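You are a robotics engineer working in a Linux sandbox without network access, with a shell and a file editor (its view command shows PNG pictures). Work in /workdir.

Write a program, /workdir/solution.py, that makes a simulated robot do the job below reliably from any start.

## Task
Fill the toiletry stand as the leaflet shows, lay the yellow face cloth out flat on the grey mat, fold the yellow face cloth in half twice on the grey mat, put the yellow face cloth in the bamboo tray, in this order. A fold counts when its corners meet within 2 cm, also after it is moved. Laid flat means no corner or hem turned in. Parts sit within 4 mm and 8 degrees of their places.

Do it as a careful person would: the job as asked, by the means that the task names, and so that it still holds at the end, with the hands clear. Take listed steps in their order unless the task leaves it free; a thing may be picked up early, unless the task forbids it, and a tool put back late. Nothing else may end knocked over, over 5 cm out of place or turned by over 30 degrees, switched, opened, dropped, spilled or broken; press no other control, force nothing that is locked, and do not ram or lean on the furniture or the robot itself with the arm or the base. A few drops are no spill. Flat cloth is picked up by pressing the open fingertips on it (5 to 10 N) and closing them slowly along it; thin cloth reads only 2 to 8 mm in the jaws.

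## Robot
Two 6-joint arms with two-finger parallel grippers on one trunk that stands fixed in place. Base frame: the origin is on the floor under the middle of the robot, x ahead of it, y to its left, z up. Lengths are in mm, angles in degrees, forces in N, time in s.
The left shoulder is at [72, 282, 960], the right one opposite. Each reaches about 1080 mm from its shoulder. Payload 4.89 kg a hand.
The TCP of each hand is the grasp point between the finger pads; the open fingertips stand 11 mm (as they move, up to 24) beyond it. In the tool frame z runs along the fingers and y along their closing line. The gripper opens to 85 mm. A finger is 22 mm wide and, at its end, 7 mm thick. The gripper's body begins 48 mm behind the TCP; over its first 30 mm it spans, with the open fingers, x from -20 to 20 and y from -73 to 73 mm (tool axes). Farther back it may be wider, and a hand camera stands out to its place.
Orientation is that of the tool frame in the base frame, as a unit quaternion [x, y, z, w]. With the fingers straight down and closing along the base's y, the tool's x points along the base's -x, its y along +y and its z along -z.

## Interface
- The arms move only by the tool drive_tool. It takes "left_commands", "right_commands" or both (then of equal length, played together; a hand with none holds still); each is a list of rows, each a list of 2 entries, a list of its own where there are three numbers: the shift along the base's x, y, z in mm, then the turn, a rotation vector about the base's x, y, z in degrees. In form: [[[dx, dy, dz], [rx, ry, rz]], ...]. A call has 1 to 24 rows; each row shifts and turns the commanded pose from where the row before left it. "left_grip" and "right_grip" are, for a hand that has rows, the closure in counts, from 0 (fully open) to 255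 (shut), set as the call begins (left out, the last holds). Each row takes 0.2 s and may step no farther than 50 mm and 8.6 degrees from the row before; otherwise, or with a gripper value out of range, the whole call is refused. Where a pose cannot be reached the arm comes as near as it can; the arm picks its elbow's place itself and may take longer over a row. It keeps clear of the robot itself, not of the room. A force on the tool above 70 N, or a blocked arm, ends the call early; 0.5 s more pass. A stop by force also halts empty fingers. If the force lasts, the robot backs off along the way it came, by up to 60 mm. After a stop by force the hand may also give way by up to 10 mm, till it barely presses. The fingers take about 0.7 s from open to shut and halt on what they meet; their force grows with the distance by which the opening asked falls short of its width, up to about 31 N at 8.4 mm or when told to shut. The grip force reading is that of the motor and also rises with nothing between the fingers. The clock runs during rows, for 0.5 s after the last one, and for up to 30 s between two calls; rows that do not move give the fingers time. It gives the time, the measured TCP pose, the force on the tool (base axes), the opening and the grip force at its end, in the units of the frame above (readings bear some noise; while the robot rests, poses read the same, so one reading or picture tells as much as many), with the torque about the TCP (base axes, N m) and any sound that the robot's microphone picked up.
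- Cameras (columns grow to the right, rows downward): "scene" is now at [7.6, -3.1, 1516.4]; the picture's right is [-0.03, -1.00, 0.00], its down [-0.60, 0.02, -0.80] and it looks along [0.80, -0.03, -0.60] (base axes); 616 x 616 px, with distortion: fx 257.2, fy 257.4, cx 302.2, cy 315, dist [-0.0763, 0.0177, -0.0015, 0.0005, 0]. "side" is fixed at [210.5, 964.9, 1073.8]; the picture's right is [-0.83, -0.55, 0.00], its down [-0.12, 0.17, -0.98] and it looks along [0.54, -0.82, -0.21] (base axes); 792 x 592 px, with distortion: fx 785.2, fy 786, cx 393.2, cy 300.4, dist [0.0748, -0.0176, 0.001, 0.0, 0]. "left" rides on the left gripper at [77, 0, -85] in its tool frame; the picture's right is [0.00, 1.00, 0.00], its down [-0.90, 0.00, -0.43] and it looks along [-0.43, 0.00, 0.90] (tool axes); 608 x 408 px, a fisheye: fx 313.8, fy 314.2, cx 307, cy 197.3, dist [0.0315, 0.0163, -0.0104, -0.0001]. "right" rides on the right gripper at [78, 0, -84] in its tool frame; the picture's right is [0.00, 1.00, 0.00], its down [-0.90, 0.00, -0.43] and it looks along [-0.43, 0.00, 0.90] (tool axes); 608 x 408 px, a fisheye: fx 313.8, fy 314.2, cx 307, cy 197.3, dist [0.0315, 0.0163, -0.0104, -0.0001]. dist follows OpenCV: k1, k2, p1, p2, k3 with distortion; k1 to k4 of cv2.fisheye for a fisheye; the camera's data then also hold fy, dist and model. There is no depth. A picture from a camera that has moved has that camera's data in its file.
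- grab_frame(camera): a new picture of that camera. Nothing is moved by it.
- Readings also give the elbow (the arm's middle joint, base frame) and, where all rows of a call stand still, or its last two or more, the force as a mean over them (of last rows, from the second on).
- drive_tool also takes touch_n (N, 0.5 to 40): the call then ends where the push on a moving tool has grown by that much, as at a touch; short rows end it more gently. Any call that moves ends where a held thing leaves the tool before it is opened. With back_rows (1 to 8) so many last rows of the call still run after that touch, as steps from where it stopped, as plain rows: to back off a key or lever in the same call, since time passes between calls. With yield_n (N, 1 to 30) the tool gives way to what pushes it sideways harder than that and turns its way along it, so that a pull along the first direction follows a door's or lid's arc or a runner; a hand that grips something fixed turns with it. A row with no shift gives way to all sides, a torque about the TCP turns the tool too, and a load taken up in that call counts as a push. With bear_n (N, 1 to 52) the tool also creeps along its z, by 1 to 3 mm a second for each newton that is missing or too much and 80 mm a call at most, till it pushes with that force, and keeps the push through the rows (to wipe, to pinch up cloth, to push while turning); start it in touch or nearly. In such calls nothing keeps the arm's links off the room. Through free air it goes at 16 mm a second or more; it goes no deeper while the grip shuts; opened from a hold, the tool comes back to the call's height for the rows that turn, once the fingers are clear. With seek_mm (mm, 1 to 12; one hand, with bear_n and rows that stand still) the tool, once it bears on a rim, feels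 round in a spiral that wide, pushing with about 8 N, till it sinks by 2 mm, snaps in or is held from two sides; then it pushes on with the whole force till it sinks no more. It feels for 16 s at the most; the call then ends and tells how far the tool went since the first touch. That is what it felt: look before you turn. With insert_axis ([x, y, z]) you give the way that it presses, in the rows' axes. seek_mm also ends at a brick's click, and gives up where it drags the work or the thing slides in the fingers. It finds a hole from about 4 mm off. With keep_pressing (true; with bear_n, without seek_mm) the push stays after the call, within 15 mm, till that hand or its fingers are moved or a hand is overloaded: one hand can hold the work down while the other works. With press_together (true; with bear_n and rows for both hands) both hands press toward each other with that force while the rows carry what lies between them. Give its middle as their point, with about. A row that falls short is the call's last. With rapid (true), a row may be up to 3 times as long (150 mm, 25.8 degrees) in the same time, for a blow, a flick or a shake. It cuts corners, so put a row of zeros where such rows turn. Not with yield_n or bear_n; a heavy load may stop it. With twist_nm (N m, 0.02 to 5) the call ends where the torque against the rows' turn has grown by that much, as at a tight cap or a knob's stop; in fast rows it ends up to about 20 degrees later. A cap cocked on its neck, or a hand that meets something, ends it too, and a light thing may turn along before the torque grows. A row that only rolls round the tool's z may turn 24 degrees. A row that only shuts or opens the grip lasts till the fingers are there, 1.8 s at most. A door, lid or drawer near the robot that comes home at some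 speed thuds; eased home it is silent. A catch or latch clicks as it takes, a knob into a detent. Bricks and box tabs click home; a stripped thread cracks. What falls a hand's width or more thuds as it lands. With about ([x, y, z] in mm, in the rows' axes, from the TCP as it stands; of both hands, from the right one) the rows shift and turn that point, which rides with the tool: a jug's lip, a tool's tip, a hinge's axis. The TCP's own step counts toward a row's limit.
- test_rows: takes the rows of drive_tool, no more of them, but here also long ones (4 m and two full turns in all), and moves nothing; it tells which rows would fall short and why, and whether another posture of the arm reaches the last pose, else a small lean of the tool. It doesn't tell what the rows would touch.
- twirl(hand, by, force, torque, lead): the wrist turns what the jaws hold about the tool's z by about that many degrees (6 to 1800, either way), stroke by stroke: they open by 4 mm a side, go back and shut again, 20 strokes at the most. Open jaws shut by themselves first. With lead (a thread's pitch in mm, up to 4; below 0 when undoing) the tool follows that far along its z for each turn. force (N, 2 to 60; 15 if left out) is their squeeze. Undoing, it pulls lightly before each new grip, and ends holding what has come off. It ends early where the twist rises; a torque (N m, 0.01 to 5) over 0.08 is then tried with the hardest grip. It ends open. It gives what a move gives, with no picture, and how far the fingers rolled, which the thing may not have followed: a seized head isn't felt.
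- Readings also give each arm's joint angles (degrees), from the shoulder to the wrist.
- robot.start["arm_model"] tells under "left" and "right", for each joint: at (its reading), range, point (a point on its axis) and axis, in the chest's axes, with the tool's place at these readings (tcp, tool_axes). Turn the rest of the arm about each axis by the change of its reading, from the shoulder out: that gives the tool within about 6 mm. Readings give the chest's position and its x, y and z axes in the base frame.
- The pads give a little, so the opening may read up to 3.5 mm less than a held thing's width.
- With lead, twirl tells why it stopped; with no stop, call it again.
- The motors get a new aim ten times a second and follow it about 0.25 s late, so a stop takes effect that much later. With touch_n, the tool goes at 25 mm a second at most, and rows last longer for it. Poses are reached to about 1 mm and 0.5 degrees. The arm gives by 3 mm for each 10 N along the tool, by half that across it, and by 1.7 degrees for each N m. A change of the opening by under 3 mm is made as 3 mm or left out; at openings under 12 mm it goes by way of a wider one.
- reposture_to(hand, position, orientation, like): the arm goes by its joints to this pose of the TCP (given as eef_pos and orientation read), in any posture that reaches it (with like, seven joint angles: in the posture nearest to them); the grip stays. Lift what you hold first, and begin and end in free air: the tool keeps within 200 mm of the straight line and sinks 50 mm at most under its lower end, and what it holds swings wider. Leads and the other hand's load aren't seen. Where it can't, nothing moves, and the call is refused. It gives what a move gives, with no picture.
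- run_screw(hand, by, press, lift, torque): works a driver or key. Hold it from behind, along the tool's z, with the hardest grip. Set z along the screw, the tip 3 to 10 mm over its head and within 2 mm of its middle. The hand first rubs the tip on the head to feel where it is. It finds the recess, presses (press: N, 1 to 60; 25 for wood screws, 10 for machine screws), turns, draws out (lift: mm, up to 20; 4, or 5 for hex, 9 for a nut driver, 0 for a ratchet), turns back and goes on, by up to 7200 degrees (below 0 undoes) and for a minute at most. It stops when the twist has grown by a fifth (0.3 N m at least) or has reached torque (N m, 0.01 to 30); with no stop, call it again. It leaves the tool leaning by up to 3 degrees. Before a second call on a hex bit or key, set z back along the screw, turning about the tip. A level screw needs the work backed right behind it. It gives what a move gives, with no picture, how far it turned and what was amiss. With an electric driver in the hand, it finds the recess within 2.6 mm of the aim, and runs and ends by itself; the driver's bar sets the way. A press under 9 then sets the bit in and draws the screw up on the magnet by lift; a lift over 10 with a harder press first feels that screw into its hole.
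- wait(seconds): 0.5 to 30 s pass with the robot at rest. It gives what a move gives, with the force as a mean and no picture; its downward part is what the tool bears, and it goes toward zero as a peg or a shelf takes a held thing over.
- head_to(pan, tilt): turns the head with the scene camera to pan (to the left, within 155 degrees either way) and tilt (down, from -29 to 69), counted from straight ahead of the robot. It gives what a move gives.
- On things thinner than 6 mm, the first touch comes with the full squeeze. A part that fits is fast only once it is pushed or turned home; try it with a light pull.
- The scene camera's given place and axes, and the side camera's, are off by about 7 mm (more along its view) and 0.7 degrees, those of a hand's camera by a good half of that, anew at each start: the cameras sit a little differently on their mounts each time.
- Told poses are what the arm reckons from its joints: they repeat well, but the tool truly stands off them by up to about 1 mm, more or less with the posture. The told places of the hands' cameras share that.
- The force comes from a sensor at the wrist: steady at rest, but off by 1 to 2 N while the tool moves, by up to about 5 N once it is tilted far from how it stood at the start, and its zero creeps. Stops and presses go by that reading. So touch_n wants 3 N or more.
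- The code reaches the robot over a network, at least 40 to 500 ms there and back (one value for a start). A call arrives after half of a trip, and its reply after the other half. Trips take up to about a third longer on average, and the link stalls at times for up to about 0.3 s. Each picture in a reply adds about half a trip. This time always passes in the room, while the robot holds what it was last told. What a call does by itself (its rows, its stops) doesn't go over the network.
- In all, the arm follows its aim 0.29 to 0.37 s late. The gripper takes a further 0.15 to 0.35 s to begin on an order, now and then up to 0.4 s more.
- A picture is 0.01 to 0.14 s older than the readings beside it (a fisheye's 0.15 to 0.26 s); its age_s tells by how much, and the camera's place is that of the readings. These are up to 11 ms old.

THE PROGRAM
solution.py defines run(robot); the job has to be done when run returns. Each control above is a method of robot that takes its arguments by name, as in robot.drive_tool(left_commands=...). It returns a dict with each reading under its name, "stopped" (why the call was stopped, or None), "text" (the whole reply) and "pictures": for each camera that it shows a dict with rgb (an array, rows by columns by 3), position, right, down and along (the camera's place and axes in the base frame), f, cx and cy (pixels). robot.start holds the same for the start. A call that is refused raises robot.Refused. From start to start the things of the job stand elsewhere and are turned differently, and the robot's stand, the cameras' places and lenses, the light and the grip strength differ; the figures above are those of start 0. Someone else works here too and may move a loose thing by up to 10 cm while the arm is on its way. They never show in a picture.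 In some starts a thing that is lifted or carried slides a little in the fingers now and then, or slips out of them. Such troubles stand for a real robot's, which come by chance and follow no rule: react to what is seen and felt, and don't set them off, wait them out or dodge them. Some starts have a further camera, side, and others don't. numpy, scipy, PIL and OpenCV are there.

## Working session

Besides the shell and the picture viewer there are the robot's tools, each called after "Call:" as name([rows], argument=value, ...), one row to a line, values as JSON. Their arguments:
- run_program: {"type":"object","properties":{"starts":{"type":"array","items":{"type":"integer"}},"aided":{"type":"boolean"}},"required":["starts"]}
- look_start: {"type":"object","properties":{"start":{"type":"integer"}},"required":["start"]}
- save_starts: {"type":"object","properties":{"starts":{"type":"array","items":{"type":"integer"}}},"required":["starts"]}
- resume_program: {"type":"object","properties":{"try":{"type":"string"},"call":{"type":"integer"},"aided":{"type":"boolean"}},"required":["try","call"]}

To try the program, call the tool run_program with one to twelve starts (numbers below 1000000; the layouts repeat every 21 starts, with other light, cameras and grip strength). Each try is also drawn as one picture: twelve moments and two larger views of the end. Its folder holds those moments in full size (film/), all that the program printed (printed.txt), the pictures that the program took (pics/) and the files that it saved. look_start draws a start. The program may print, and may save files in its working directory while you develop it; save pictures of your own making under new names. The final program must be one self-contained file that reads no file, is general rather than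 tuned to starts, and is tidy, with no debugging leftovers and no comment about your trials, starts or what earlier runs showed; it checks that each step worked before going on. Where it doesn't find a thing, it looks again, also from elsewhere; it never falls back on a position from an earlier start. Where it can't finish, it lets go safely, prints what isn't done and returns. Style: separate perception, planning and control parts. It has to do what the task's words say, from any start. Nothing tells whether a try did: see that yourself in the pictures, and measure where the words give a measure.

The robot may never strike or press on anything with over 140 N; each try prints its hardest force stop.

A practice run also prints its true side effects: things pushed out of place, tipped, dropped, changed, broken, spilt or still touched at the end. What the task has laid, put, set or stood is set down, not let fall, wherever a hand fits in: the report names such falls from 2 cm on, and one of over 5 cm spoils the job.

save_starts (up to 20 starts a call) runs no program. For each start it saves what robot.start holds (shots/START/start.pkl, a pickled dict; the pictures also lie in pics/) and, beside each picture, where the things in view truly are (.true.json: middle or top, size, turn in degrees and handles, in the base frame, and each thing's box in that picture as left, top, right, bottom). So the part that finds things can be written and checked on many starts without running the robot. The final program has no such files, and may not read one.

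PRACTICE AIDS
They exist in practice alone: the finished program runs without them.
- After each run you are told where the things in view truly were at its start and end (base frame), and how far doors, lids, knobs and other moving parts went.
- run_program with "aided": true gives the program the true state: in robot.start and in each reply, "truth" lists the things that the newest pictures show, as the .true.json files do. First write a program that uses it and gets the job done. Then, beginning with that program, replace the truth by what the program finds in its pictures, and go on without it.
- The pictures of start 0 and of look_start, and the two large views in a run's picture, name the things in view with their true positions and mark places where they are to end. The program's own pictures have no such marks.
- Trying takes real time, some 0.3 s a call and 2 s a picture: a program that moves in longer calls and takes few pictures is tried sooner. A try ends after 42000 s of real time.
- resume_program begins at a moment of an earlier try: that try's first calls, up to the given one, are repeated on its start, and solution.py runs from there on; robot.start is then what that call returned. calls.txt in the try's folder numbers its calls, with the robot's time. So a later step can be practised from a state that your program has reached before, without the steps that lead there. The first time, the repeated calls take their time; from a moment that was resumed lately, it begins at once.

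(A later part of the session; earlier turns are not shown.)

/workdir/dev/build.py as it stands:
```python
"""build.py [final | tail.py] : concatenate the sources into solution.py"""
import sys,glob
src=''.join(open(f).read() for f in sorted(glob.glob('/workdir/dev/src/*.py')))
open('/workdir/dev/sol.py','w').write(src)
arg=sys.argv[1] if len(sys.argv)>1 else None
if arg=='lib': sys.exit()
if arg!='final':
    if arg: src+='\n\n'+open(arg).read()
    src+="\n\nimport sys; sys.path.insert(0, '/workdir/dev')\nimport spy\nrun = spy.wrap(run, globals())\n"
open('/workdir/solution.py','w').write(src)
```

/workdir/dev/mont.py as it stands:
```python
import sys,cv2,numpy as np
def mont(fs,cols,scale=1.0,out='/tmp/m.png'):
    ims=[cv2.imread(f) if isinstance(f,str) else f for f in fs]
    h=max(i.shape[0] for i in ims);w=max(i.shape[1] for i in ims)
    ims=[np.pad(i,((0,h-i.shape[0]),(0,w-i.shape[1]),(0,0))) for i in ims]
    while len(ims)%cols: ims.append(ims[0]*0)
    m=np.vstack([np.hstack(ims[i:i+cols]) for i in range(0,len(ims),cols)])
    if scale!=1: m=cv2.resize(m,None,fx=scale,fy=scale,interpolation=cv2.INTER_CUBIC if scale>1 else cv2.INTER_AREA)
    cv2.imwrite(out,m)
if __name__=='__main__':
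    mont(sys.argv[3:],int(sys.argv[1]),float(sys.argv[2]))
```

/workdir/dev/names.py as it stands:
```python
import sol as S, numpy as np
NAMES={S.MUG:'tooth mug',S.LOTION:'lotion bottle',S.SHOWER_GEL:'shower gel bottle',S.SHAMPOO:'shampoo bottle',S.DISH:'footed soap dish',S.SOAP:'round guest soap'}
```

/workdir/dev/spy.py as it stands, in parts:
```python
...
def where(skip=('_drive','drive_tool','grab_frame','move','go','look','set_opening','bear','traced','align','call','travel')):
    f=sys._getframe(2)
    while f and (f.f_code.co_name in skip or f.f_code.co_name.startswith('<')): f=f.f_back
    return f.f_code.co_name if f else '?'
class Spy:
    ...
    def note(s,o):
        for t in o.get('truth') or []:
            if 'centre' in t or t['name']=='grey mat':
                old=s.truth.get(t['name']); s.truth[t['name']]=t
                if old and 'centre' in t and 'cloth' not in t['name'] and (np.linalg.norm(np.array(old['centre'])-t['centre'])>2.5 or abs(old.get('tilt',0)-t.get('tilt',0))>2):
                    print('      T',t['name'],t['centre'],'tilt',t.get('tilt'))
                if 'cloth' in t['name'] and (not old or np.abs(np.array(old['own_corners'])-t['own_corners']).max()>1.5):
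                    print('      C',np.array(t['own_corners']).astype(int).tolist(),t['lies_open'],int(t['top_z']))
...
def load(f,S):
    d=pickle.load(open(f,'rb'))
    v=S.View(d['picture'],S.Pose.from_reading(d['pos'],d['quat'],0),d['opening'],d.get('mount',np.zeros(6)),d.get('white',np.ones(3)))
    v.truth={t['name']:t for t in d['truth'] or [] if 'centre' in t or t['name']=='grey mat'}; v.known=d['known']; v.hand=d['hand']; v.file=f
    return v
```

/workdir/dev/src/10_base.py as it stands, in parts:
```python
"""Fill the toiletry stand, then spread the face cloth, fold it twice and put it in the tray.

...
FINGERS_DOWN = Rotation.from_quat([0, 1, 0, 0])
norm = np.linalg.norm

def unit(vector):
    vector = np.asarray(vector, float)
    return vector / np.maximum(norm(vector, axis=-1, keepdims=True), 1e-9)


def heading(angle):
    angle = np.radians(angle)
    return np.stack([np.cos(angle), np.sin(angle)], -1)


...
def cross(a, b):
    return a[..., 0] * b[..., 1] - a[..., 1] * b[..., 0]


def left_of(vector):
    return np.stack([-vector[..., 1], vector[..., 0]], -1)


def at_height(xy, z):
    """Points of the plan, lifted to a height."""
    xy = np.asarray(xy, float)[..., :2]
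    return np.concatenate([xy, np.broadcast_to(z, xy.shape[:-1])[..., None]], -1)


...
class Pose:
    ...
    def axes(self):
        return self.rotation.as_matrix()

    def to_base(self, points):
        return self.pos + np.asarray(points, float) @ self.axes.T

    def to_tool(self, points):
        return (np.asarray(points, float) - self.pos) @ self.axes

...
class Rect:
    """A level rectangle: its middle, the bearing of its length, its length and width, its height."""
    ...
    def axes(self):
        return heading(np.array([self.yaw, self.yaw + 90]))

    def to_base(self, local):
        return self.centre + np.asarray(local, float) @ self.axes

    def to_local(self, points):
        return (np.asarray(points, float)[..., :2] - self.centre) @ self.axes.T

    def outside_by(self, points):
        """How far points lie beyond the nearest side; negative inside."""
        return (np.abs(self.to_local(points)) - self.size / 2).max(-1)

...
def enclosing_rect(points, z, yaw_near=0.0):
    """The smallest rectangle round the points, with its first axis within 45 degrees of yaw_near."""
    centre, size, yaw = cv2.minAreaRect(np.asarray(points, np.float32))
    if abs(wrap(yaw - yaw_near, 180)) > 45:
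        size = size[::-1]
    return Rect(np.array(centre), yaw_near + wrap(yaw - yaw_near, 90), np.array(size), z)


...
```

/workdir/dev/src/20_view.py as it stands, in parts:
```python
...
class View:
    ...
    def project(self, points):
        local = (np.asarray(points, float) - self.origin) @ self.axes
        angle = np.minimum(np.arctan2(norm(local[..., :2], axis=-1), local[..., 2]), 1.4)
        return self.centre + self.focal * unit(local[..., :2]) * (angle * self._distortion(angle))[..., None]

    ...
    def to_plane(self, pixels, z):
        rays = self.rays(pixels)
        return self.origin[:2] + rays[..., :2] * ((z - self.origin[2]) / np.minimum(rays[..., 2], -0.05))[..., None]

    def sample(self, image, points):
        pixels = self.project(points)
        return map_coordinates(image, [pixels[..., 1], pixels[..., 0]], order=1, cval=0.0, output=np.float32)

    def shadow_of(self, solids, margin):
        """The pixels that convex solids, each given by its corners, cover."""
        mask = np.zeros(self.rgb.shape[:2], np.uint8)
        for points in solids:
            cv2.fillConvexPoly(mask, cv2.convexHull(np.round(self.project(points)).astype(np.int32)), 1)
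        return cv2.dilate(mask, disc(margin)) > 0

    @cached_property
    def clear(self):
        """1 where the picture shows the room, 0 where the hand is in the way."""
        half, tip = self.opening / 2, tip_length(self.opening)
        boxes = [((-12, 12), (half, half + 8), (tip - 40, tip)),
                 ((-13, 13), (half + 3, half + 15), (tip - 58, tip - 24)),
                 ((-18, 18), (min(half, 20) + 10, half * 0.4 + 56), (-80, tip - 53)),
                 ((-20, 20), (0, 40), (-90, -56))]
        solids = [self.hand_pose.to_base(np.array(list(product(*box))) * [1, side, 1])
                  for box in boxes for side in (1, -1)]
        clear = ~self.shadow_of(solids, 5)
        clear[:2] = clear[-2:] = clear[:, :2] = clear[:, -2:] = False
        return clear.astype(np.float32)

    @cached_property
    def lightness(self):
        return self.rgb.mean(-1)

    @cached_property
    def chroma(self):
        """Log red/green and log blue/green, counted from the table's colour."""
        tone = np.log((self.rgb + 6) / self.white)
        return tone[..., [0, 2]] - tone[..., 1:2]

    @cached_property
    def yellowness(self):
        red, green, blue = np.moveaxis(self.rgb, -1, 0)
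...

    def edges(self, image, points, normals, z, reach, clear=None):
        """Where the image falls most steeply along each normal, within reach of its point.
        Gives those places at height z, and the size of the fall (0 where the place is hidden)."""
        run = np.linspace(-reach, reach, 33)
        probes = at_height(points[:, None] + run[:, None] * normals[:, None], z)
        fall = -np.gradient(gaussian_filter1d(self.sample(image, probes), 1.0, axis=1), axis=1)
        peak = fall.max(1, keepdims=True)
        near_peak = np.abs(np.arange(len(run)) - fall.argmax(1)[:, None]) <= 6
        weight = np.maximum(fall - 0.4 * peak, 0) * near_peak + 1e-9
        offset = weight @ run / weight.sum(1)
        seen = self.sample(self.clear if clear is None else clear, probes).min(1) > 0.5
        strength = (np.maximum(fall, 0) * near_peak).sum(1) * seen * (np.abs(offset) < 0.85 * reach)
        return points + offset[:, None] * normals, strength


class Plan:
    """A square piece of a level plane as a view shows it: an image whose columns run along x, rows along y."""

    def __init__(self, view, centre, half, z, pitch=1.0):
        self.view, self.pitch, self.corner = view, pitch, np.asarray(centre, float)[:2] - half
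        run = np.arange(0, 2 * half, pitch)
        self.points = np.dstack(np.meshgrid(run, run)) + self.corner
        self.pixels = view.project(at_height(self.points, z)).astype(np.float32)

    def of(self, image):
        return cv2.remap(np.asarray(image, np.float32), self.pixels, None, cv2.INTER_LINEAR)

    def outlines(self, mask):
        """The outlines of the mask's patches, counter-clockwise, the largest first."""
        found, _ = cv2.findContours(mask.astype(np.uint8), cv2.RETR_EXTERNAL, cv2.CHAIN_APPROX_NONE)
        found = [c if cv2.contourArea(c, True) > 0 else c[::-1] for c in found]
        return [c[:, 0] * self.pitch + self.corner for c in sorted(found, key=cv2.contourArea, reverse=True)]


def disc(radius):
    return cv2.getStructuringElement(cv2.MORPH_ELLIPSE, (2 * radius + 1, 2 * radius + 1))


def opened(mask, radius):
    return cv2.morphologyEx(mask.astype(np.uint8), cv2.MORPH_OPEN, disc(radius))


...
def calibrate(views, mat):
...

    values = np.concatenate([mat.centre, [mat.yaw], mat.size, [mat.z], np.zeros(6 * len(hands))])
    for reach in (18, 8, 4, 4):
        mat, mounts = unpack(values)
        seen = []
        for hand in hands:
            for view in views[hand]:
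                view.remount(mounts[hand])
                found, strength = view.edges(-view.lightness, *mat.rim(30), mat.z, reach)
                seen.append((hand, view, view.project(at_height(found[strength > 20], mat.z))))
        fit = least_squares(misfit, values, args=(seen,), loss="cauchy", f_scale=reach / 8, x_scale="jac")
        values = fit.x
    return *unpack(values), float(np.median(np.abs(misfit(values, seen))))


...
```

```bash
cd /workdir/dev; cat > src/15_things.py <<'E'


# ======================================================================================================
# What is known of the things
# ======================================================================================================

USUAL_TABLE_HEIGHT = 740.0   # where the survey begins; it measures the true height
MAT_THICKNESS = 3.0
STAND_SIZE, STAND_HEIGHT, HOLE_DEPTH = np.array([318.0, 72.0]), 22.0, 16.0
TRAY_SIZE, TRAY_HEIGHT, TRAY_FLOOR = np.array([195.0, 195.0]), 26.0, 6.0

# Log red/green, log blue/green and log lightness, each counted from the table's.
COLOURS = {"table": (0.0, 0.0, -0.1), "mat": (-0.08, 0.16, -0.6), "walnut": (0.38, -0.33, -1.15),
           "bamboo": (0.16, -0.33, -0.3), "blue": (-0.35, 0.42, -1.0), "orange": (0.45, -0.65, -0.55),
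           "purple": (0.24, 0.62, -0.65), "green": (-0.46, -0.40, -0.7), "white": (-0.04, 0.12, -0.15),
           "pink": (0.25, 0.17, -0.2)}


@dataclass(frozen=True)
class Part:
    """A round part of the toiletry set."""
    name: str
    colour: str
    profile: tuple     # (height, radius) pairs of the coloured body
    hole: float        # its place along the stand, from the middle toward the mug's end
    seat: float        # how high its foot is above the table when it is in its place
    sinks: float       # how deep it then sits in its hole
    tip_height: float  # how high above its foot the fingertips take it
    cap: tuple = ()    # (height, radius) pairs of a white cap

    @property
    def radius(self):
        return max(radius for _, radius in self.profile)

    @property
    def height(self):
        return max(height for height, _ in self.profile + self.cap)


SEAT = STAND_HEIGHT - HOLE_DEPTH
BOTTLE, CAP = ((0, 14.2), (6, 15), (59, 15), (64, 13.5), (68, 10.5)), ((68, 9.6), (85, 9.6))
MUG = Part("mug", "blue", ((0, 24.5), (6, 25.5), (75, 25.5)), 122, SEAT, HOLE_DEPTH, 22)
LOTION = Part("lotion bottle", "orange", BOTTLE, 60, SEAT, HOLE_DEPTH, 22, CAP)
SHOWER_GEL = Part("shower gel bottle", "purple", BOTTLE, 6, SEAT, HOLE_DEPTH, 22, CAP)
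SHAMPOO = Part("shampoo bottle", "green", BOTTLE, -48, SEAT, HOLE_DEPTH, 22, CAP)
DISH = Part("soap dish", "white", ((0, 21), (20, 21.5), (20, 29), (33, 29)), -114, SEAT, HOLE_DEPTH, 19)
SOAP = Part("soap", "pink", ((0, 22), (17, 22.5), (21, 19.5)), DISH.hole, SEAT + 25.5, 7.5, 7)
LEAFLET_ORDER = (MUG, LOTION, SHOWER_GEL, SHAMPOO, DISH, SOAP)
STAND_PARTS = LEAFLET_ORDER[:-1]


@dataclass(frozen=True)
class Body:
    """A part somewhere in the room: the middle of its foot, and the way its axis points."""
    part: Part
    foot: np.ndarray
    axis: np.ndarray

    def points(self, with_cap=False):
        across = unit(np.cross(self.axis, [0.6, 0.8, 0.1]))
        ring = heading(np.arange(0, 360, 10)) @ [across, np.cross(self.axis, across)]
        return np.concatenate([self.foot + height * self.axis + radius * ring
                               for height, radius in self.part.profile + self.part.cap * with_cap])

    @property
    def middle(self):
        return self.foot + self.axis * self.part.height / 2

    @property
    def tilt(self):
        return float(np.degrees(np.arccos(np.clip(self.axis[2], -1, 1))))

    def carried(self, old, new):
        """Where it is after the hand that holds it went from one pose to another."""
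        return Body(self.part, new.to_base(old.to_tool(self.foot)), new.axes @ old.axes.T @ self.axis)


def standing(part, xy, z):
    return Body(part, at_height(xy, z), UP)


def seated(part, stand):
    """The part in its place in the stand."""
    return standing(part, stand.to_base([part.hole, 0]), stand.z - STAND_HEIGHT + part.seat)
E
sed -i 's/^norm = np.linalg.norm$/UP = np.array([0.0, 0.0, 1.0])\nnorm = np.linalg.norm/' src/10_base.py
python3 - <<'E'
p='src/20_view.py'; s=open(p).read()
a=s.index("    def sample(self"); b=s.index("    def shadow_of")
s=s[:a]+'''    def sample(self, image, points):
        return pick(image, self.project(points))

    def scale_at(self, point):
        """Pixels to the millimetre at a point."""
        return self.focal[0] / norm(point - self.origin)

'''+s[b:]
a=s.index("    @cached_property\n    def chroma"); b=s.index("    @cached_property\n    def yellowness")
s=s[:a]+'''    @cached_property
    def colour(self):
        """Each pixel's colour, in the terms of COLOURS."""
        tone = np.log((self.rgb + 6) / self.white)
        shade = np.log(self.lightness / np.percentile(self.lightness, 85) + 0.01)
        return np.dstack([tone[..., 0] - tone[..., 1], tone[..., 2] - tone[..., 1], shade]).astype(np.float32)

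    def likeness(self, name):
        """From 0 to 1 for each pixel, and over 0.5 where this colour is nearer than any other known one."""
        weight = np.array([1, 1, 0.03])
        likeness = np.ones_like(self.lightness)
        for other, rival in COLOURS.items():
            if other != name and (name, other) != ("white", "mat"):
                apart = np.subtract(COLOURS[name], rival)
                toward = (apart * weight / (apart * weight @ apart)).astype(np.float32)
                likeness = np.minimum(likeness, self.colour @ toward - np.float32(rival @ toward))
        return np.maximum(likeness, 0)

'''+s[b:]
a=s.index("    def edges(self"); b=s.index("class Plan")
s=s[:a]+'''    def clear_of(self, bodies):
        return self.clear * ~self.shadow_of([body.points(with_cap=True) for body in bodies], 3)

    def level_edges(self, image, clear, points, normals, z, reach):
        """steepest_falls for edges that lie in a level plane."""
        return steepest_falls(image, clear, *(self.project(at_height(points + way * reach * normals, z))
                                              for way in (-1, 1)))


'''+s[b:]
s=s.replace('''def disc(radius):''','''def pick(image, pixels):
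    return map_coordinates(image, [pixels[..., 1], pixels[..., 0]], order=1, cval=0.0, output=np.float32)


def steepest_falls(image, clear, starts, ends):
    """The pixel where the image falls most steeply on each line from start to end,
    and the size of that fall: NaN where the place is hidden."""
    run = np.linspace(0, 1, 33)
    probes = starts[:, None] + run[:, None] * (ends - starts)[:, None]
    fall = np.maximum(-np.gradient(gaussian_filter1d(pick(image, probes), 1.0, axis=1), axis=1), 0)
    fall *= np.abs(np.arange(len(run)) - fall.argmax(1)[:, None]) <= 8
    weight = np.maximum(fall - 0.4 * fall.max(1, keepdims=True), 0) + 1e-9
    share = weight @ run / weight.sum(1)
    size = np.where(pick(clear, probes).min(1) > 0.5, fall.sum(1) * (np.abs(share - 0.5) < 0.43), np.nan)
    return starts + share[:, None] * (ends - starts), size


def hull_of(points):
    """The corners of the convex hull, and the outward normal of the side that begins at each."""
    corners = points[cv2.convexHull(points.astype(np.float32), returnPoints=False)[:, 0]]
    return corners, -left_of(unit(np.roll(corners, -1, 0) - corners))


def along_hull(points, count):
    """Evenly spaced points on the convex hull, and the outward normals there."""
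    corners, normals = hull_of(points)
    sides = np.roll(corners, -1, 0) - corners
    ends = np.cumsum(norm(sides, axis=1))
    run = (np.arange(count) + 0.5) / count * ends[-1]
    side = np.searchsorted(ends, run)
    return corners[side] + sides[side] - unit(sides[side]) * (ends[side] - run)[:, None], normals[side]


def beyond_hull(points, probes):
    """How far the probes lie outside the points' convex hull; negative inside."""
    corners, normals = hull_of(points)
    return (probes @ normals.T - (corners * normals).sum(1)).max(1)


def disc(radius):''')
s=s.replace('''                found, strength = view.edges(-view.lightness, *mat.rim(30), mat.z, reach)
                seen.append((hand, view, view.project(at_height(found[strength > 20], mat.z))))''','''                pixels, fall = view.level_edges(-view.lightness, view.clear, *mat.rim(30), mat.z, reach)
                seen.append((hand, view, pixels[fall > 20]))''')
open(p,'w').write(s)
E
cat > src/22_parts.py <<'E'


# ------------------------------------------------------------------------------------------------------
# The parts, the stand and the tray
# ------------------------------------------------------------------------------------------------------

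def match(view, likeness, clear, points):
    """From 0 to 1: how well a convex solid's silhouette agrees with the pixels of its colour."""
    margin = max(3, int(8 * view.scale_at(points.mean(0))))
    inside, around = view.shadow_of([points], 0), view.shadow_of([points], margin)
    coloured, seen = likeness > 0.5, clear > 0.5
    area = cv2.contourArea(hull_of(view.project(points))[0].astype(np.float32))
    if (inside & seen).sum() < 0.55 * area:
        return 0.0
    return float((coloured & inside & seen).sum() / max(1, ((inside | coloured & around) & seen).sum()))


def fit_body(view, likeness, clear, body, shifts, turns=(), pivot=None, reaches=(8, 5, 3)):
    """Move a body till its silhouette lies on the edges of its colour.
    shifts are vectors and turns are rotation vectors, each as long as that motion is likely to be."""
    pivot = body.middle if pivot is None else pivot
    shifts, turns = np.reshape(shifts, (-1, 3)), np.reshape(turns, (-1, 3))
    scale, points = view.scale_at(body.middle), body.points() - pivot

    def motion(values):
        return values[1:1 + len(shifts)] @ shifts, Rotation.from_rotvec(values[1 + len(shifts):] @ turns, degrees=True)

    def silhouette(values):
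        shift, turn = motion(values)
        return view.project(pivot + shift + turn.apply(points))

    def misfit(values, pixels):
        return np.concatenate([(beyond_hull(silhouette(values), pixels) - values[0]) / scale, 0.4 * values])

    values = np.zeros(1 + len(shifts) + len(turns))
    for reach in reaches:
        rim, normals = along_hull(silhouette(values), 72)
        pixels, fall = steepest_falls(likeness, clear, rim - normals * reach * scale, rim + normals * reach * scale)
        if (fall > 0.3).sum() < 8:
            break
        values = least_squares(misfit, values, args=(pixels[fall > 0.3],), loss="cauchy", f_scale=reach / 5).x
    shift, turn = motion(values)
    return Body(body.part, pivot + shift + turn.apply(body.foot - pivot), turn.apply(body.axis))


LEVEL_SHIFTS = 10 * np.eye(3)[:2]


def spots_of(view, likeness, part, area):
    """Places in the plan where a patch of about the part's size has its colour."""
    plan = Plan(view, area.centre, area.size.max() / 2, area.z + part.profile[-1][0] / 2, pitch=3.0)
    patch = plan.of(likeness * view.clear > 0.5)
    score = cv2.GaussianBlur(patch, (0, 0), part.radius / 6) - cv2.GaussianBlur(patch, (0, 0), part.radius / 1.5)
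    peaks = (score > 0.25) & (score == cv2.dilate(score, disc(6))) & (area.outside_by(plan.points) < 0)
    return plan.points[peaks][np.argsort(-score[peaks])][:6]


def rests_of(part, spot, z, fallen):
    """The ways in which the part may rest on the table at a spot, each with the turns that leave it resting."""
    yield standing(part, spot, z), ()
    if fallen and part.height < 2 * part.radius:
        yield Body(part, at_height(spot, z + part.height), -UP), ()
    elif fallen:
        for axis in at_height(heading(np.arange(0, 360, 45)), 0):
            yield Body(part, at_height(spot, z + part.radius) - axis * part.profile[-1][0] / 2, axis), 30 * UP


def find_part(view, part, area, fallen=False, enough=0.6):
    """The part on the table within an area, or None. With fallen, it need not be upright."""
    likeness = view.likeness(part.colour)
    best, best_score = None, enough
    for spot in spots_of(view, likeness, part, area):
        for guess, turns in rests_of(part, spot, area.z, fallen):
            body = fit_body(view, likeness, view.clear, guess, LEVEL_SHIFTS, turns)
            score = match(view, likeness, view.clear, body.points()) - 0.04 * (body.tilt > 45)
            if score > best_score:
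                best, best_score = body, score
    return best


def find_again(view, body, others=()):
    """The body once more, near where it is thought to stand, or None."""
    likeness, clear = view.likeness(body.part.colour), view.clear_of(others)
    found = fit_body(view, likeness, clear, body, LEVEL_SHIFTS, 10 * UP if 45 < body.tilt < 135 else ())
    return found if match(view, likeness, clear, found.points()) > 0.55 else None


def find_in_hand(view, body):
    """Where a held body has slid or tipped to between the fingers, or None."""
    likeness, hand = view.likeness(body.part.colour), view.hand_pose
    closing = hand.axes[:, 1]
    shifts = [15 * UP, 1.5 * np.cross(closing, UP), 0.5 * closing]
    fits = [fit_body(view, likeness, view.clear, replace(body, foot=body.foot - slide * UP), shifts, 4 * closing, hand.pos)
            for slide in np.arange(0, body.part.height * 0.6, 11)]
    scores = [match(view, likeness, view.clear, fit.points()) - 0.001 * i for i, fit in enumerate(fits)]
    return fits[int(np.argmax(scores))] if max(scores) > 0.45 else None


def box_points(rect, height):
    """Points on the top and bottom rims of a box whose top is the rectangle."""
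    rim = rect.rim(2, share=1.0)[0]
    return np.concatenate([at_height(rim, rect.z), at_height(rim, rect.z - height)])


def fit_box(view, likeness, clear, rect, height, holes=(), focus=None, reaches=(9, 5, 3)):
    """Move a box on the table till its outline lies on the edges of its colour and its holes, given as
    (place along it, radius), lie on dark discs. What is near the focus counts most.
    Gives the box and the share of the visible edges that agree with it."""
    ring, darkness = heading(np.arange(0, 360, 10)), -np.log(view.lightness + 6)

    def outline(box):
        return view.to_plane(view.project(box_points(box, height)), box.z)

    def misfit(values, rim, discs):
        box = replace(rect, centre=values[:2], yaw=values[2])
        errors = [beyond_hull(outline(box), rim) - values[3]]
        errors += [norm(box.to_local(disc) - [place, 0], axis=1) - radius - values[4]
                   for disc, (place, radius) in zip(discs, holes)]
        return np.concatenate(errors)

    def weighted(values, rim, discs):
        points = np.concatenate([rim, *discs])
        weight = 1 if focus is None else 0.3 + np.exp(-(norm(points - focus, axis=1) / 60) ** 2)
        drift = values - [*rect.centre, rect.yaw, 0, 0]
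        return np.concatenate([misfit(values, rim, discs) * weight, drift * [0.02, 0.02, 0.05, 1, 1]])

    values, box = np.array([*rect.centre, rect.yaw, 0, 0]), rect
    for reach in reaches:
        edges = [view.level_edges(likeness, clear, *along_hull(outline(box), 120), box.z, reach)]
        edges += [view.level_edges(darkness, clear, box.to_base([place, 0]) + radius * ring, ring, box.z, reach)
                  for place, radius in holes]
        rim, *discs = [view.to_plane(pixels[fall > 0.15], box.z) for pixels, fall in edges]
        values = least_squares(weighted, values, args=(rim, discs), loss="cauchy", f_scale=reach / 6).x
        box = replace(rect, centre=values[:2], yaw=values[2])
    visible = sum(np.isfinite(fall).sum() for _, fall in edges)
    return box, float((np.abs(misfit(values, rim, discs)) < 1.5).sum() / max(visible, 50))


def fit_stand(view, stand, filled, bodies, focus=None):
    """The stand near where it is thought to be, and how well it fits. filled are the parts that are in it."""
    holes = [(part.hole, part.profile[0][1] + 1.2) for part in STAND_PARTS if part not in filled]
    clear = view.clear_of(list(bodies) + [seated(part, stand) for part in filled])
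    return fit_box(view, view.likeness("walnut"), clear, stand, STAND_HEIGHT, holes, focus)


def boxes_of(view, likeness, area, size, height):
    """Rough places of boxes of this size and colour, with their length along their first axis."""
    plan = Plan(view, area.centre, area.size.max() / 2, area.z + height, pitch=2.0)
    patches = cv2.morphologyEx(opened(plan.of(likeness * view.clear) > 0.5, 1), cv2.MORPH_CLOSE, disc(3))
    for outline in plan.outlines(patches)[:4]:
        rect = enclosing_rect(outline, area.z + height)
        if rect.size[1] > 1.3 * rect.size[0]:
            rect = enclosing_rect(outline, rect.z, 90)
        if np.all(np.abs(rect.size - size - 8) < 28):
            yield replace(rect, size=size)


def find_stand(view, area, filled):
    """The stand, with its first axis toward the mug's hole, or None."""
    best, best_fit = None, 0.55
    wood = np.max([view.likeness(name) for name in ["walnut"] + [part.colour for part in filled if part.cap]], axis=0)
    for rect in boxes_of(view, wood, area, STAND_SIZE, STAND_HEIGHT):
        for turn in (0, 180):
            stand, _ = fit_stand(view, replace(rect, yaw=rect.yaw + turn), filled, ())
            stand, fit = fit_stand(view, stand, filled, ())
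            fit += 0.05 * sum(find_again(view, seated(part, stand)) is not None for part in filled)
            if fit > best_fit:
                best, best_fit = stand, fit
    return best


def find_tray(view, area):
    """The tray's rim, or None."""
    wood = np.maximum(view.likeness("bamboo"), view.likeness("walnut")) * (view.yellowness < CLOTH_YELLOWNESS)
    for rect in boxes_of(view, wood, area, TRAY_SIZE, TRAY_HEIGHT):
        tray, fit = fit_box(view, wood, view.clear, rect, TRAY_HEIGHT)
        if fit > 0.4:
            return tray
    return None


CLOTH_YELLOWNESS = 0.48
E
python3 build.py lib; cat > t_parts.py <<'E'
import glob,cv2,sol as S,spy,numpy as np,sys,time
from names import *
from collections import defaultdict
E=defaultdict(list); t0=time.time()
for run in sorted(glob.glob('/workdir/runs/021_start*')):
    fs=sorted(glob.glob(run+'/v*.pkl')); V=[spy.load(f,S) for f in fs]
    m=V[13].known['grey mat']['top']; area=S.Rect(np.array([850,m[1]+200]),0,np.array([700,1000]),740)
    for v in V[13:15]:
        for p,n in NAMES.items():
            b=S.find_part(v,p,area)
            if b is None: print('miss',v.file[14:],p.name,n in v.truth)
            else: E['survey '+p.name].append(b.middle-v.known[n]['centre'])
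        st=S.find_stand(v,area,[]); t=v.known['toiletry stand']
        if st is None: print('miss stand',v.file[14:])
        else: E['stand'].append(np.r_[st.centre-t['centre'][:2],st.yaw-90-t['yaw']])
    v=V[15]; tr=S.find_tray(v,S.Rect(np.array([800,m[1]-350]),0,np.array([600,600]),740)); t=v.known['bamboo tray']
    if tr is None: print('miss tray',v.file[14:])
    else: E['tray'].append(np.r_[tr.centre-t['centre'][:2],tr.yaw-90-t['yaw']])
    V=V[17:]
    for k,p in enumerate(S.LEAFLET_ORDER):
        g=V[8*k:8*k+8]; n=NAMES[p]; filled=S.LEAFLET_ORDER[:k]
        b=S.find_part(g[0],p,S.Rect(np.array(g[0].known[n]['centre'][:2])+20,0,np.array([300,300]),740),fallen=True)
        if b is None or b.tilt>5: print('miss close',g[0].file[14:],p.name,b and b.tilt); continue
        E['close '+p.colour].append(b.middle-g[0].known[n]['centre'])
        for i in (1,2):
            b2=S.find_again(g[i],b)
            if b2 is None: print('miss again',g[i].file[14:]); continue
            b=b2; E[f'near{i} '+p.colour].append(b.middle-g[i].known[n]['centre'])
        for i in (3,4,5):
            b2=S.find_in_hand(g[i],b.carried(g[2].hand_pose,g[i].hand_pose))
            if b2 is None: print('miss hand',g[i].file[14:],p.name); continue
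            E['hand '+p.colour].append(np.r_[b2.middle-g[i].known[n]['centre'],b2.tilt])
            if i>3:
                t=g[i].known['toiletry stand']; st0=S.Rect(np.array(t['centre'][:2]),t['yaw']+90,S.STAND_SIZE,762); tg=st0.to_base([p.hole,0])
                st,q=S.fit_stand(g[i],S.replace(st0,centre=st0.centre+[3,-3]),filled,[b2],tg)
                E[f'hole{i} '+p.colour].append(np.r_[st.to_base([p.hole,0])-tg,q])
        t=g[7].known['toiletry stand']; st0=S.Rect(np.array(t['centre'][:2]),t['yaw']+90,S.STAND_SIZE,762)
        b=S.find_again(g[7],S.seated(p,st0))
        if b is None: print('miss done',g[7].file[14:],p.name)
        else: E['done '+p.colour].append(b.middle-g[7].known[n]['centre'])
np.set_printoptions(precision=1)
for k,e in sorted(E.items()): e=np.array(e); print(f'{k[:16]:16}',len(e),'mean',e.mean(0),'sd',e.std(0),'max',np.abs(e).max(0), 'min %.2f'%e[:,2].min() if 'hole' in k else '')
print(time.time()-t0)
E
python3 t_parts.py
```

```text
miss 021_start0/v032_survey.pkl lotion bottle True
miss 021_start0/v032_survey.pkl shower gel bottle True
miss 021_start0/v034_survey.pkl mug True
miss 021_start0/v034_survey.pkl lotion bottle True
miss 021_start0/v034_survey.pkl shower gel bottle True
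miss 021_start0/v034_survey.pkl shampoo bottle True
miss close 021_start0/v041_seen.pkl mug None
miss close 021_start0/v063_seen.pkl lotion bottle None
miss close 021_start0/v083_seen.pkl shower gel bottle None
miss close 021_start0/v104_seen.pkl shampoo bottle None
miss 021_start1/v032_survey.pkl mug True
miss 021_start1/v032_survey.pkl lotion bottle True
miss 021_start1/v032_survey.pkl shower gel bottle True
miss 021_start1/v034_survey.pkl mug True
miss 021_start1/v034_survey.pkl lotion bottle True
miss 021_start1/v034_survey.pkl shower gel bottle True
miss 021_start1/v034_survey.pkl soap True
miss stand 021_start1/v034_survey.pkl
miss close 021_start1/v041_seen.pkl mug None
miss close 021_start1/v063_seen.pkl lotion bottle None
miss close 021_start1/v084_seen.pkl shower gel bottle None
miss close 021_start1/v105_seen.pkl shampoo bottle None
miss 021_start12/v032_survey.pkl mug True
miss 021_start12/v032_survey.pkl lotion bottle True
miss 021_start12/v032_survey.pkl shower gel bottle True
miss 021_start12/v032_survey.pkl shampoo bottle True
miss 021_start12/v034_survey.pkl lotion bottle True
miss 021_start12/v034_survey.pkl shower gel bottle True
miss 021_start12/v034_survey.pkl shampoo bottle True
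miss close 021_start12/v041_seen.pkl mug 90.0
miss close 021_start12/v062_seen.pkl lotion bottle None
miss close 021_start12/v083_seen.pkl shower gel bottle None
miss close 021_start12/v102_seen.pkl shampoo bottle None
miss 021_start15/v032_survey.pkl mug True
miss 021_start15/v032_survey.pkl lotion bottle True
miss 021_start15/v032_survey.pkl shower gel bottle True
miss 021_start15/v034_survey.pkl mug True
miss 021_start15/v034_survey.pkl lotion bottle True
miss 021_start15/v034_survey.pkl shower gel bottle True
miss 021_start15/v034_survey.pkl shampoo bottle True
miss close 021_start15/v041_seen.pkl mug None
miss close 021_start15/v062_seen.pkl lotion bottle None
miss close 021_start15/v082_seen.pkl shower gel bottle None
miss close 021_start15/v101_seen.pkl shampoo bottle None
miss 021_start17/v032_survey.pkl lotion bottle True
miss 021_start17/v032_survey.pkl shower gel bottle True
miss 021_start17/v034_survey.pkl lotion bottle True
miss 021_start17/v034_survey.pkl shower gel bottle True
miss 021_start17/v034_survey.pkl shampoo bottle True
miss close 021_start17/v041_seen.pkl mug None
miss close 021_start17/v061_seen.pkl lotion bottle None
miss close 021_start17/v082_seen.pkl shower gel bottle None
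miss close 021_start17/v101_seen.pkl shampoo bottle None
miss 021_start2/v032_survey.pkl lotion bottle True
miss 021_start2/v032_survey.pkl shampoo bottle True
miss 021_start2/v034_survey.pkl lotion bottle True
miss 021_start2/v034_survey.pkl shower gel bottle True
miss 021_start2/v034_survey.pkl shampoo bottle True
miss close 021_start2/v041_seen.pkl mug None
miss close 021_start2/v063_seen.pkl lotion bottle None
miss close 021_start2/v084_seen.pkl shower gel bottle None
miss close 021_start2/v103_seen.pkl shampoo bottle None
miss 021_start20/v032_survey.pkl lotion bottle True
miss 021_start20/v032_survey.pkl shower gel bottle True
miss 021_start20/v032_survey.pkl shampoo bottle True
miss 021_start20/v034_survey.pkl lotion bottle True
miss 021_start20/v034_survey.pkl shower gel bottle True
miss 021_start20/v034_survey.pkl shampoo bottle True
miss close 021_start20/v041_seen.pkl mug None
miss close 021_start20/v062_seen.pkl lotion bottle None
miss close 021_start20/v081_seen.pkl shower gel bottle None
miss close 021_start20/v102_seen.pkl shampoo bottle None
miss 021_start9/v032_survey.pkl mug True
miss 021_start9/v032_survey.pkl lotion bottle True
miss 021_start9/v032_survey.pkl shower gel bottle True
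miss 021_start9/v032_survey.pkl shampoo bottle True
miss 021_start9/v034_survey.pkl mug True
miss 021_start9/v034_survey.pkl lotion bottle True
miss 021_start9/v034_survey.pkl shower gel bottle True
miss 021_start9/v034_survey.pkl shampoo bottle True
miss close 021_start9/v041_seen.pkl mug None
miss close 021_start9/v061_seen.pkl lotion bottle None
miss close 021_start9/v083_seen.pkl shower gel bottle None
miss close 021_start9/v103_seen.pkl shampoo bottle None
close pink       8 mean [0.5 0.3 0.5] sd [1.  0.6 0. ] max [2.1 1.4 0.5] 
close white      8 mean [0.6 0.1 0.5] sd [0.7 0.4 0. ] max [1.7 0.8 0.5] 
done pink        8 mean [0.  0.4 0. ] sd [0.9 0.6 0. ] max [1.4 1.3 0. ] 
done white       8 mean [ 0.8 -0.1  0.5] sd [0.8 0.4 0. ] max [2.4 0.6 0.5] 
hand pink        24 mean [-0.4  0.2  1.9  6.7] sd [0.7 0.5 0.9 1. ] max [ 1.5  1.3  3.6 10.1] 
hand white       24 mean [ 0.5 -0.  -0.1  2.2] sd [0.9 0.4 0.8 1. ] max [2.1 1.1 1.6 6.4] 
hole4 pink       8 mean [1.1 0.4 0.9] sd [0.8 0.5 0.1] max [2.4 1.2 1. ] min 0.72
hole4 white      8 mean [-0.5  0.6  1. ] sd [1.  0.7 0. ] max [2. 2. 1.] min 0.95
hole5 pink       8 mean [0.7 0.4 0.7] sd [0.9 0.4 0.1] max [2.2 1.  1. ] min 0.58
hole5 white      8 mean [0.  0.6 1. ] sd [1.1 0.7 0. ] max [1.7 1.8 1. ] min 0.94
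near1 pink       8 mean [0.6 0.3 0.5] sd [1.1 0.5 0. ] max [2.2 1.1 0.5] 
near1 white      8 mean [0.5 0.1 0.5] sd [0.9 0.4 0. ] max [1.8 0.8 0.5] 
near2 pink       8 mean [0.5 0.3 0.5] sd [1.2 0.6 0. ] max [2.6 1.1 0.5] 
near2 white      8 mean [0.1 0.1 0.5] sd [0.9 0.4 0. ] max [1.3 0.9 0.5] 
stand            15 mean [-0.9  0.9 -0.1] sd [1.  0.6 0.3] max [2.4 1.9 0.4] 
survey mug       8 mean [-0.7  0.8  0.5] sd [4.1 4.5 0. ] max [ 8.  10.2  0.5] 
survey shampoo b 5 mean [0.8 0.7 0.5] sd [1.5 0.6 0. ] max [3.5 1.5 0.5] 
survey shower ge 1 mean [4.2 1.2 0.5] sd [0. 0. 0.] max [4.2 1.2 0.5] 
survey soap      15 mean [0.5 0.7 0.5] sd [1.  0.6 0. ] max [2.2 2.  0.5] 
survey soap dish 16 mean [ 28.3 -19.4   0.5] sd [107.2  77.3   0. ] max [443.3 318.6   0.5] 
tray             8 mean [0.5 0.4 0.2] sd [0.9 0.8 0.2] max [1.7 2.  0.5] 
23.304627180099487
```

```bash
cd /workdir/dev; python3 - <<'E'
import glob,cv2,sol as S,spy,numpy as np
from mont import mont
from names import *
ims=[]
for f,p in (('v041_seen',S.MUG),('v063_seen',S.LOTION),('v083_seen',S.SHOWER_GEL),('v104_seen',S.SHAMPOO)):
    v=spy.load(f'/workdir/runs/021_start0/{f}.pkl',S); L=v.likeness(p.colour); c=v.known[NAMES[p]]['centre']
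    area=S.Rect(np.array(c[:2])+20,0,np.array([300,300]),740); sp=S.spots_of(v,L,p,area)
    b=S.standing(p,c[:2],740); print(sp,c,S.match(v,L,v.clear,b.points()))
    im=v.picture['rgb'][:,:,::-1].copy(); cv2.polylines(im,[S.hull_of(v.project(b.points()))[0].round().astype(np.int32)],True,(0,0,255))
    ims+=[im[80:260,220:400],np.dstack([L*255]*3).astype(np.uint8)[80:260,220:400]]
mont(ims,8,1)
E
```

```text
[[982. 365.]] [962.0, 366.0, 777.0] 0.6628604053668284
[[628. 458.]] [626.0, 459.0, 782.0] 0.253515625
[[846. 353.]] [847.0, 354.0, 782.0] 0.34463722397476343
[[919. 480.]] [920.0, 478.0, 782.0] 0.4203187250996016
```

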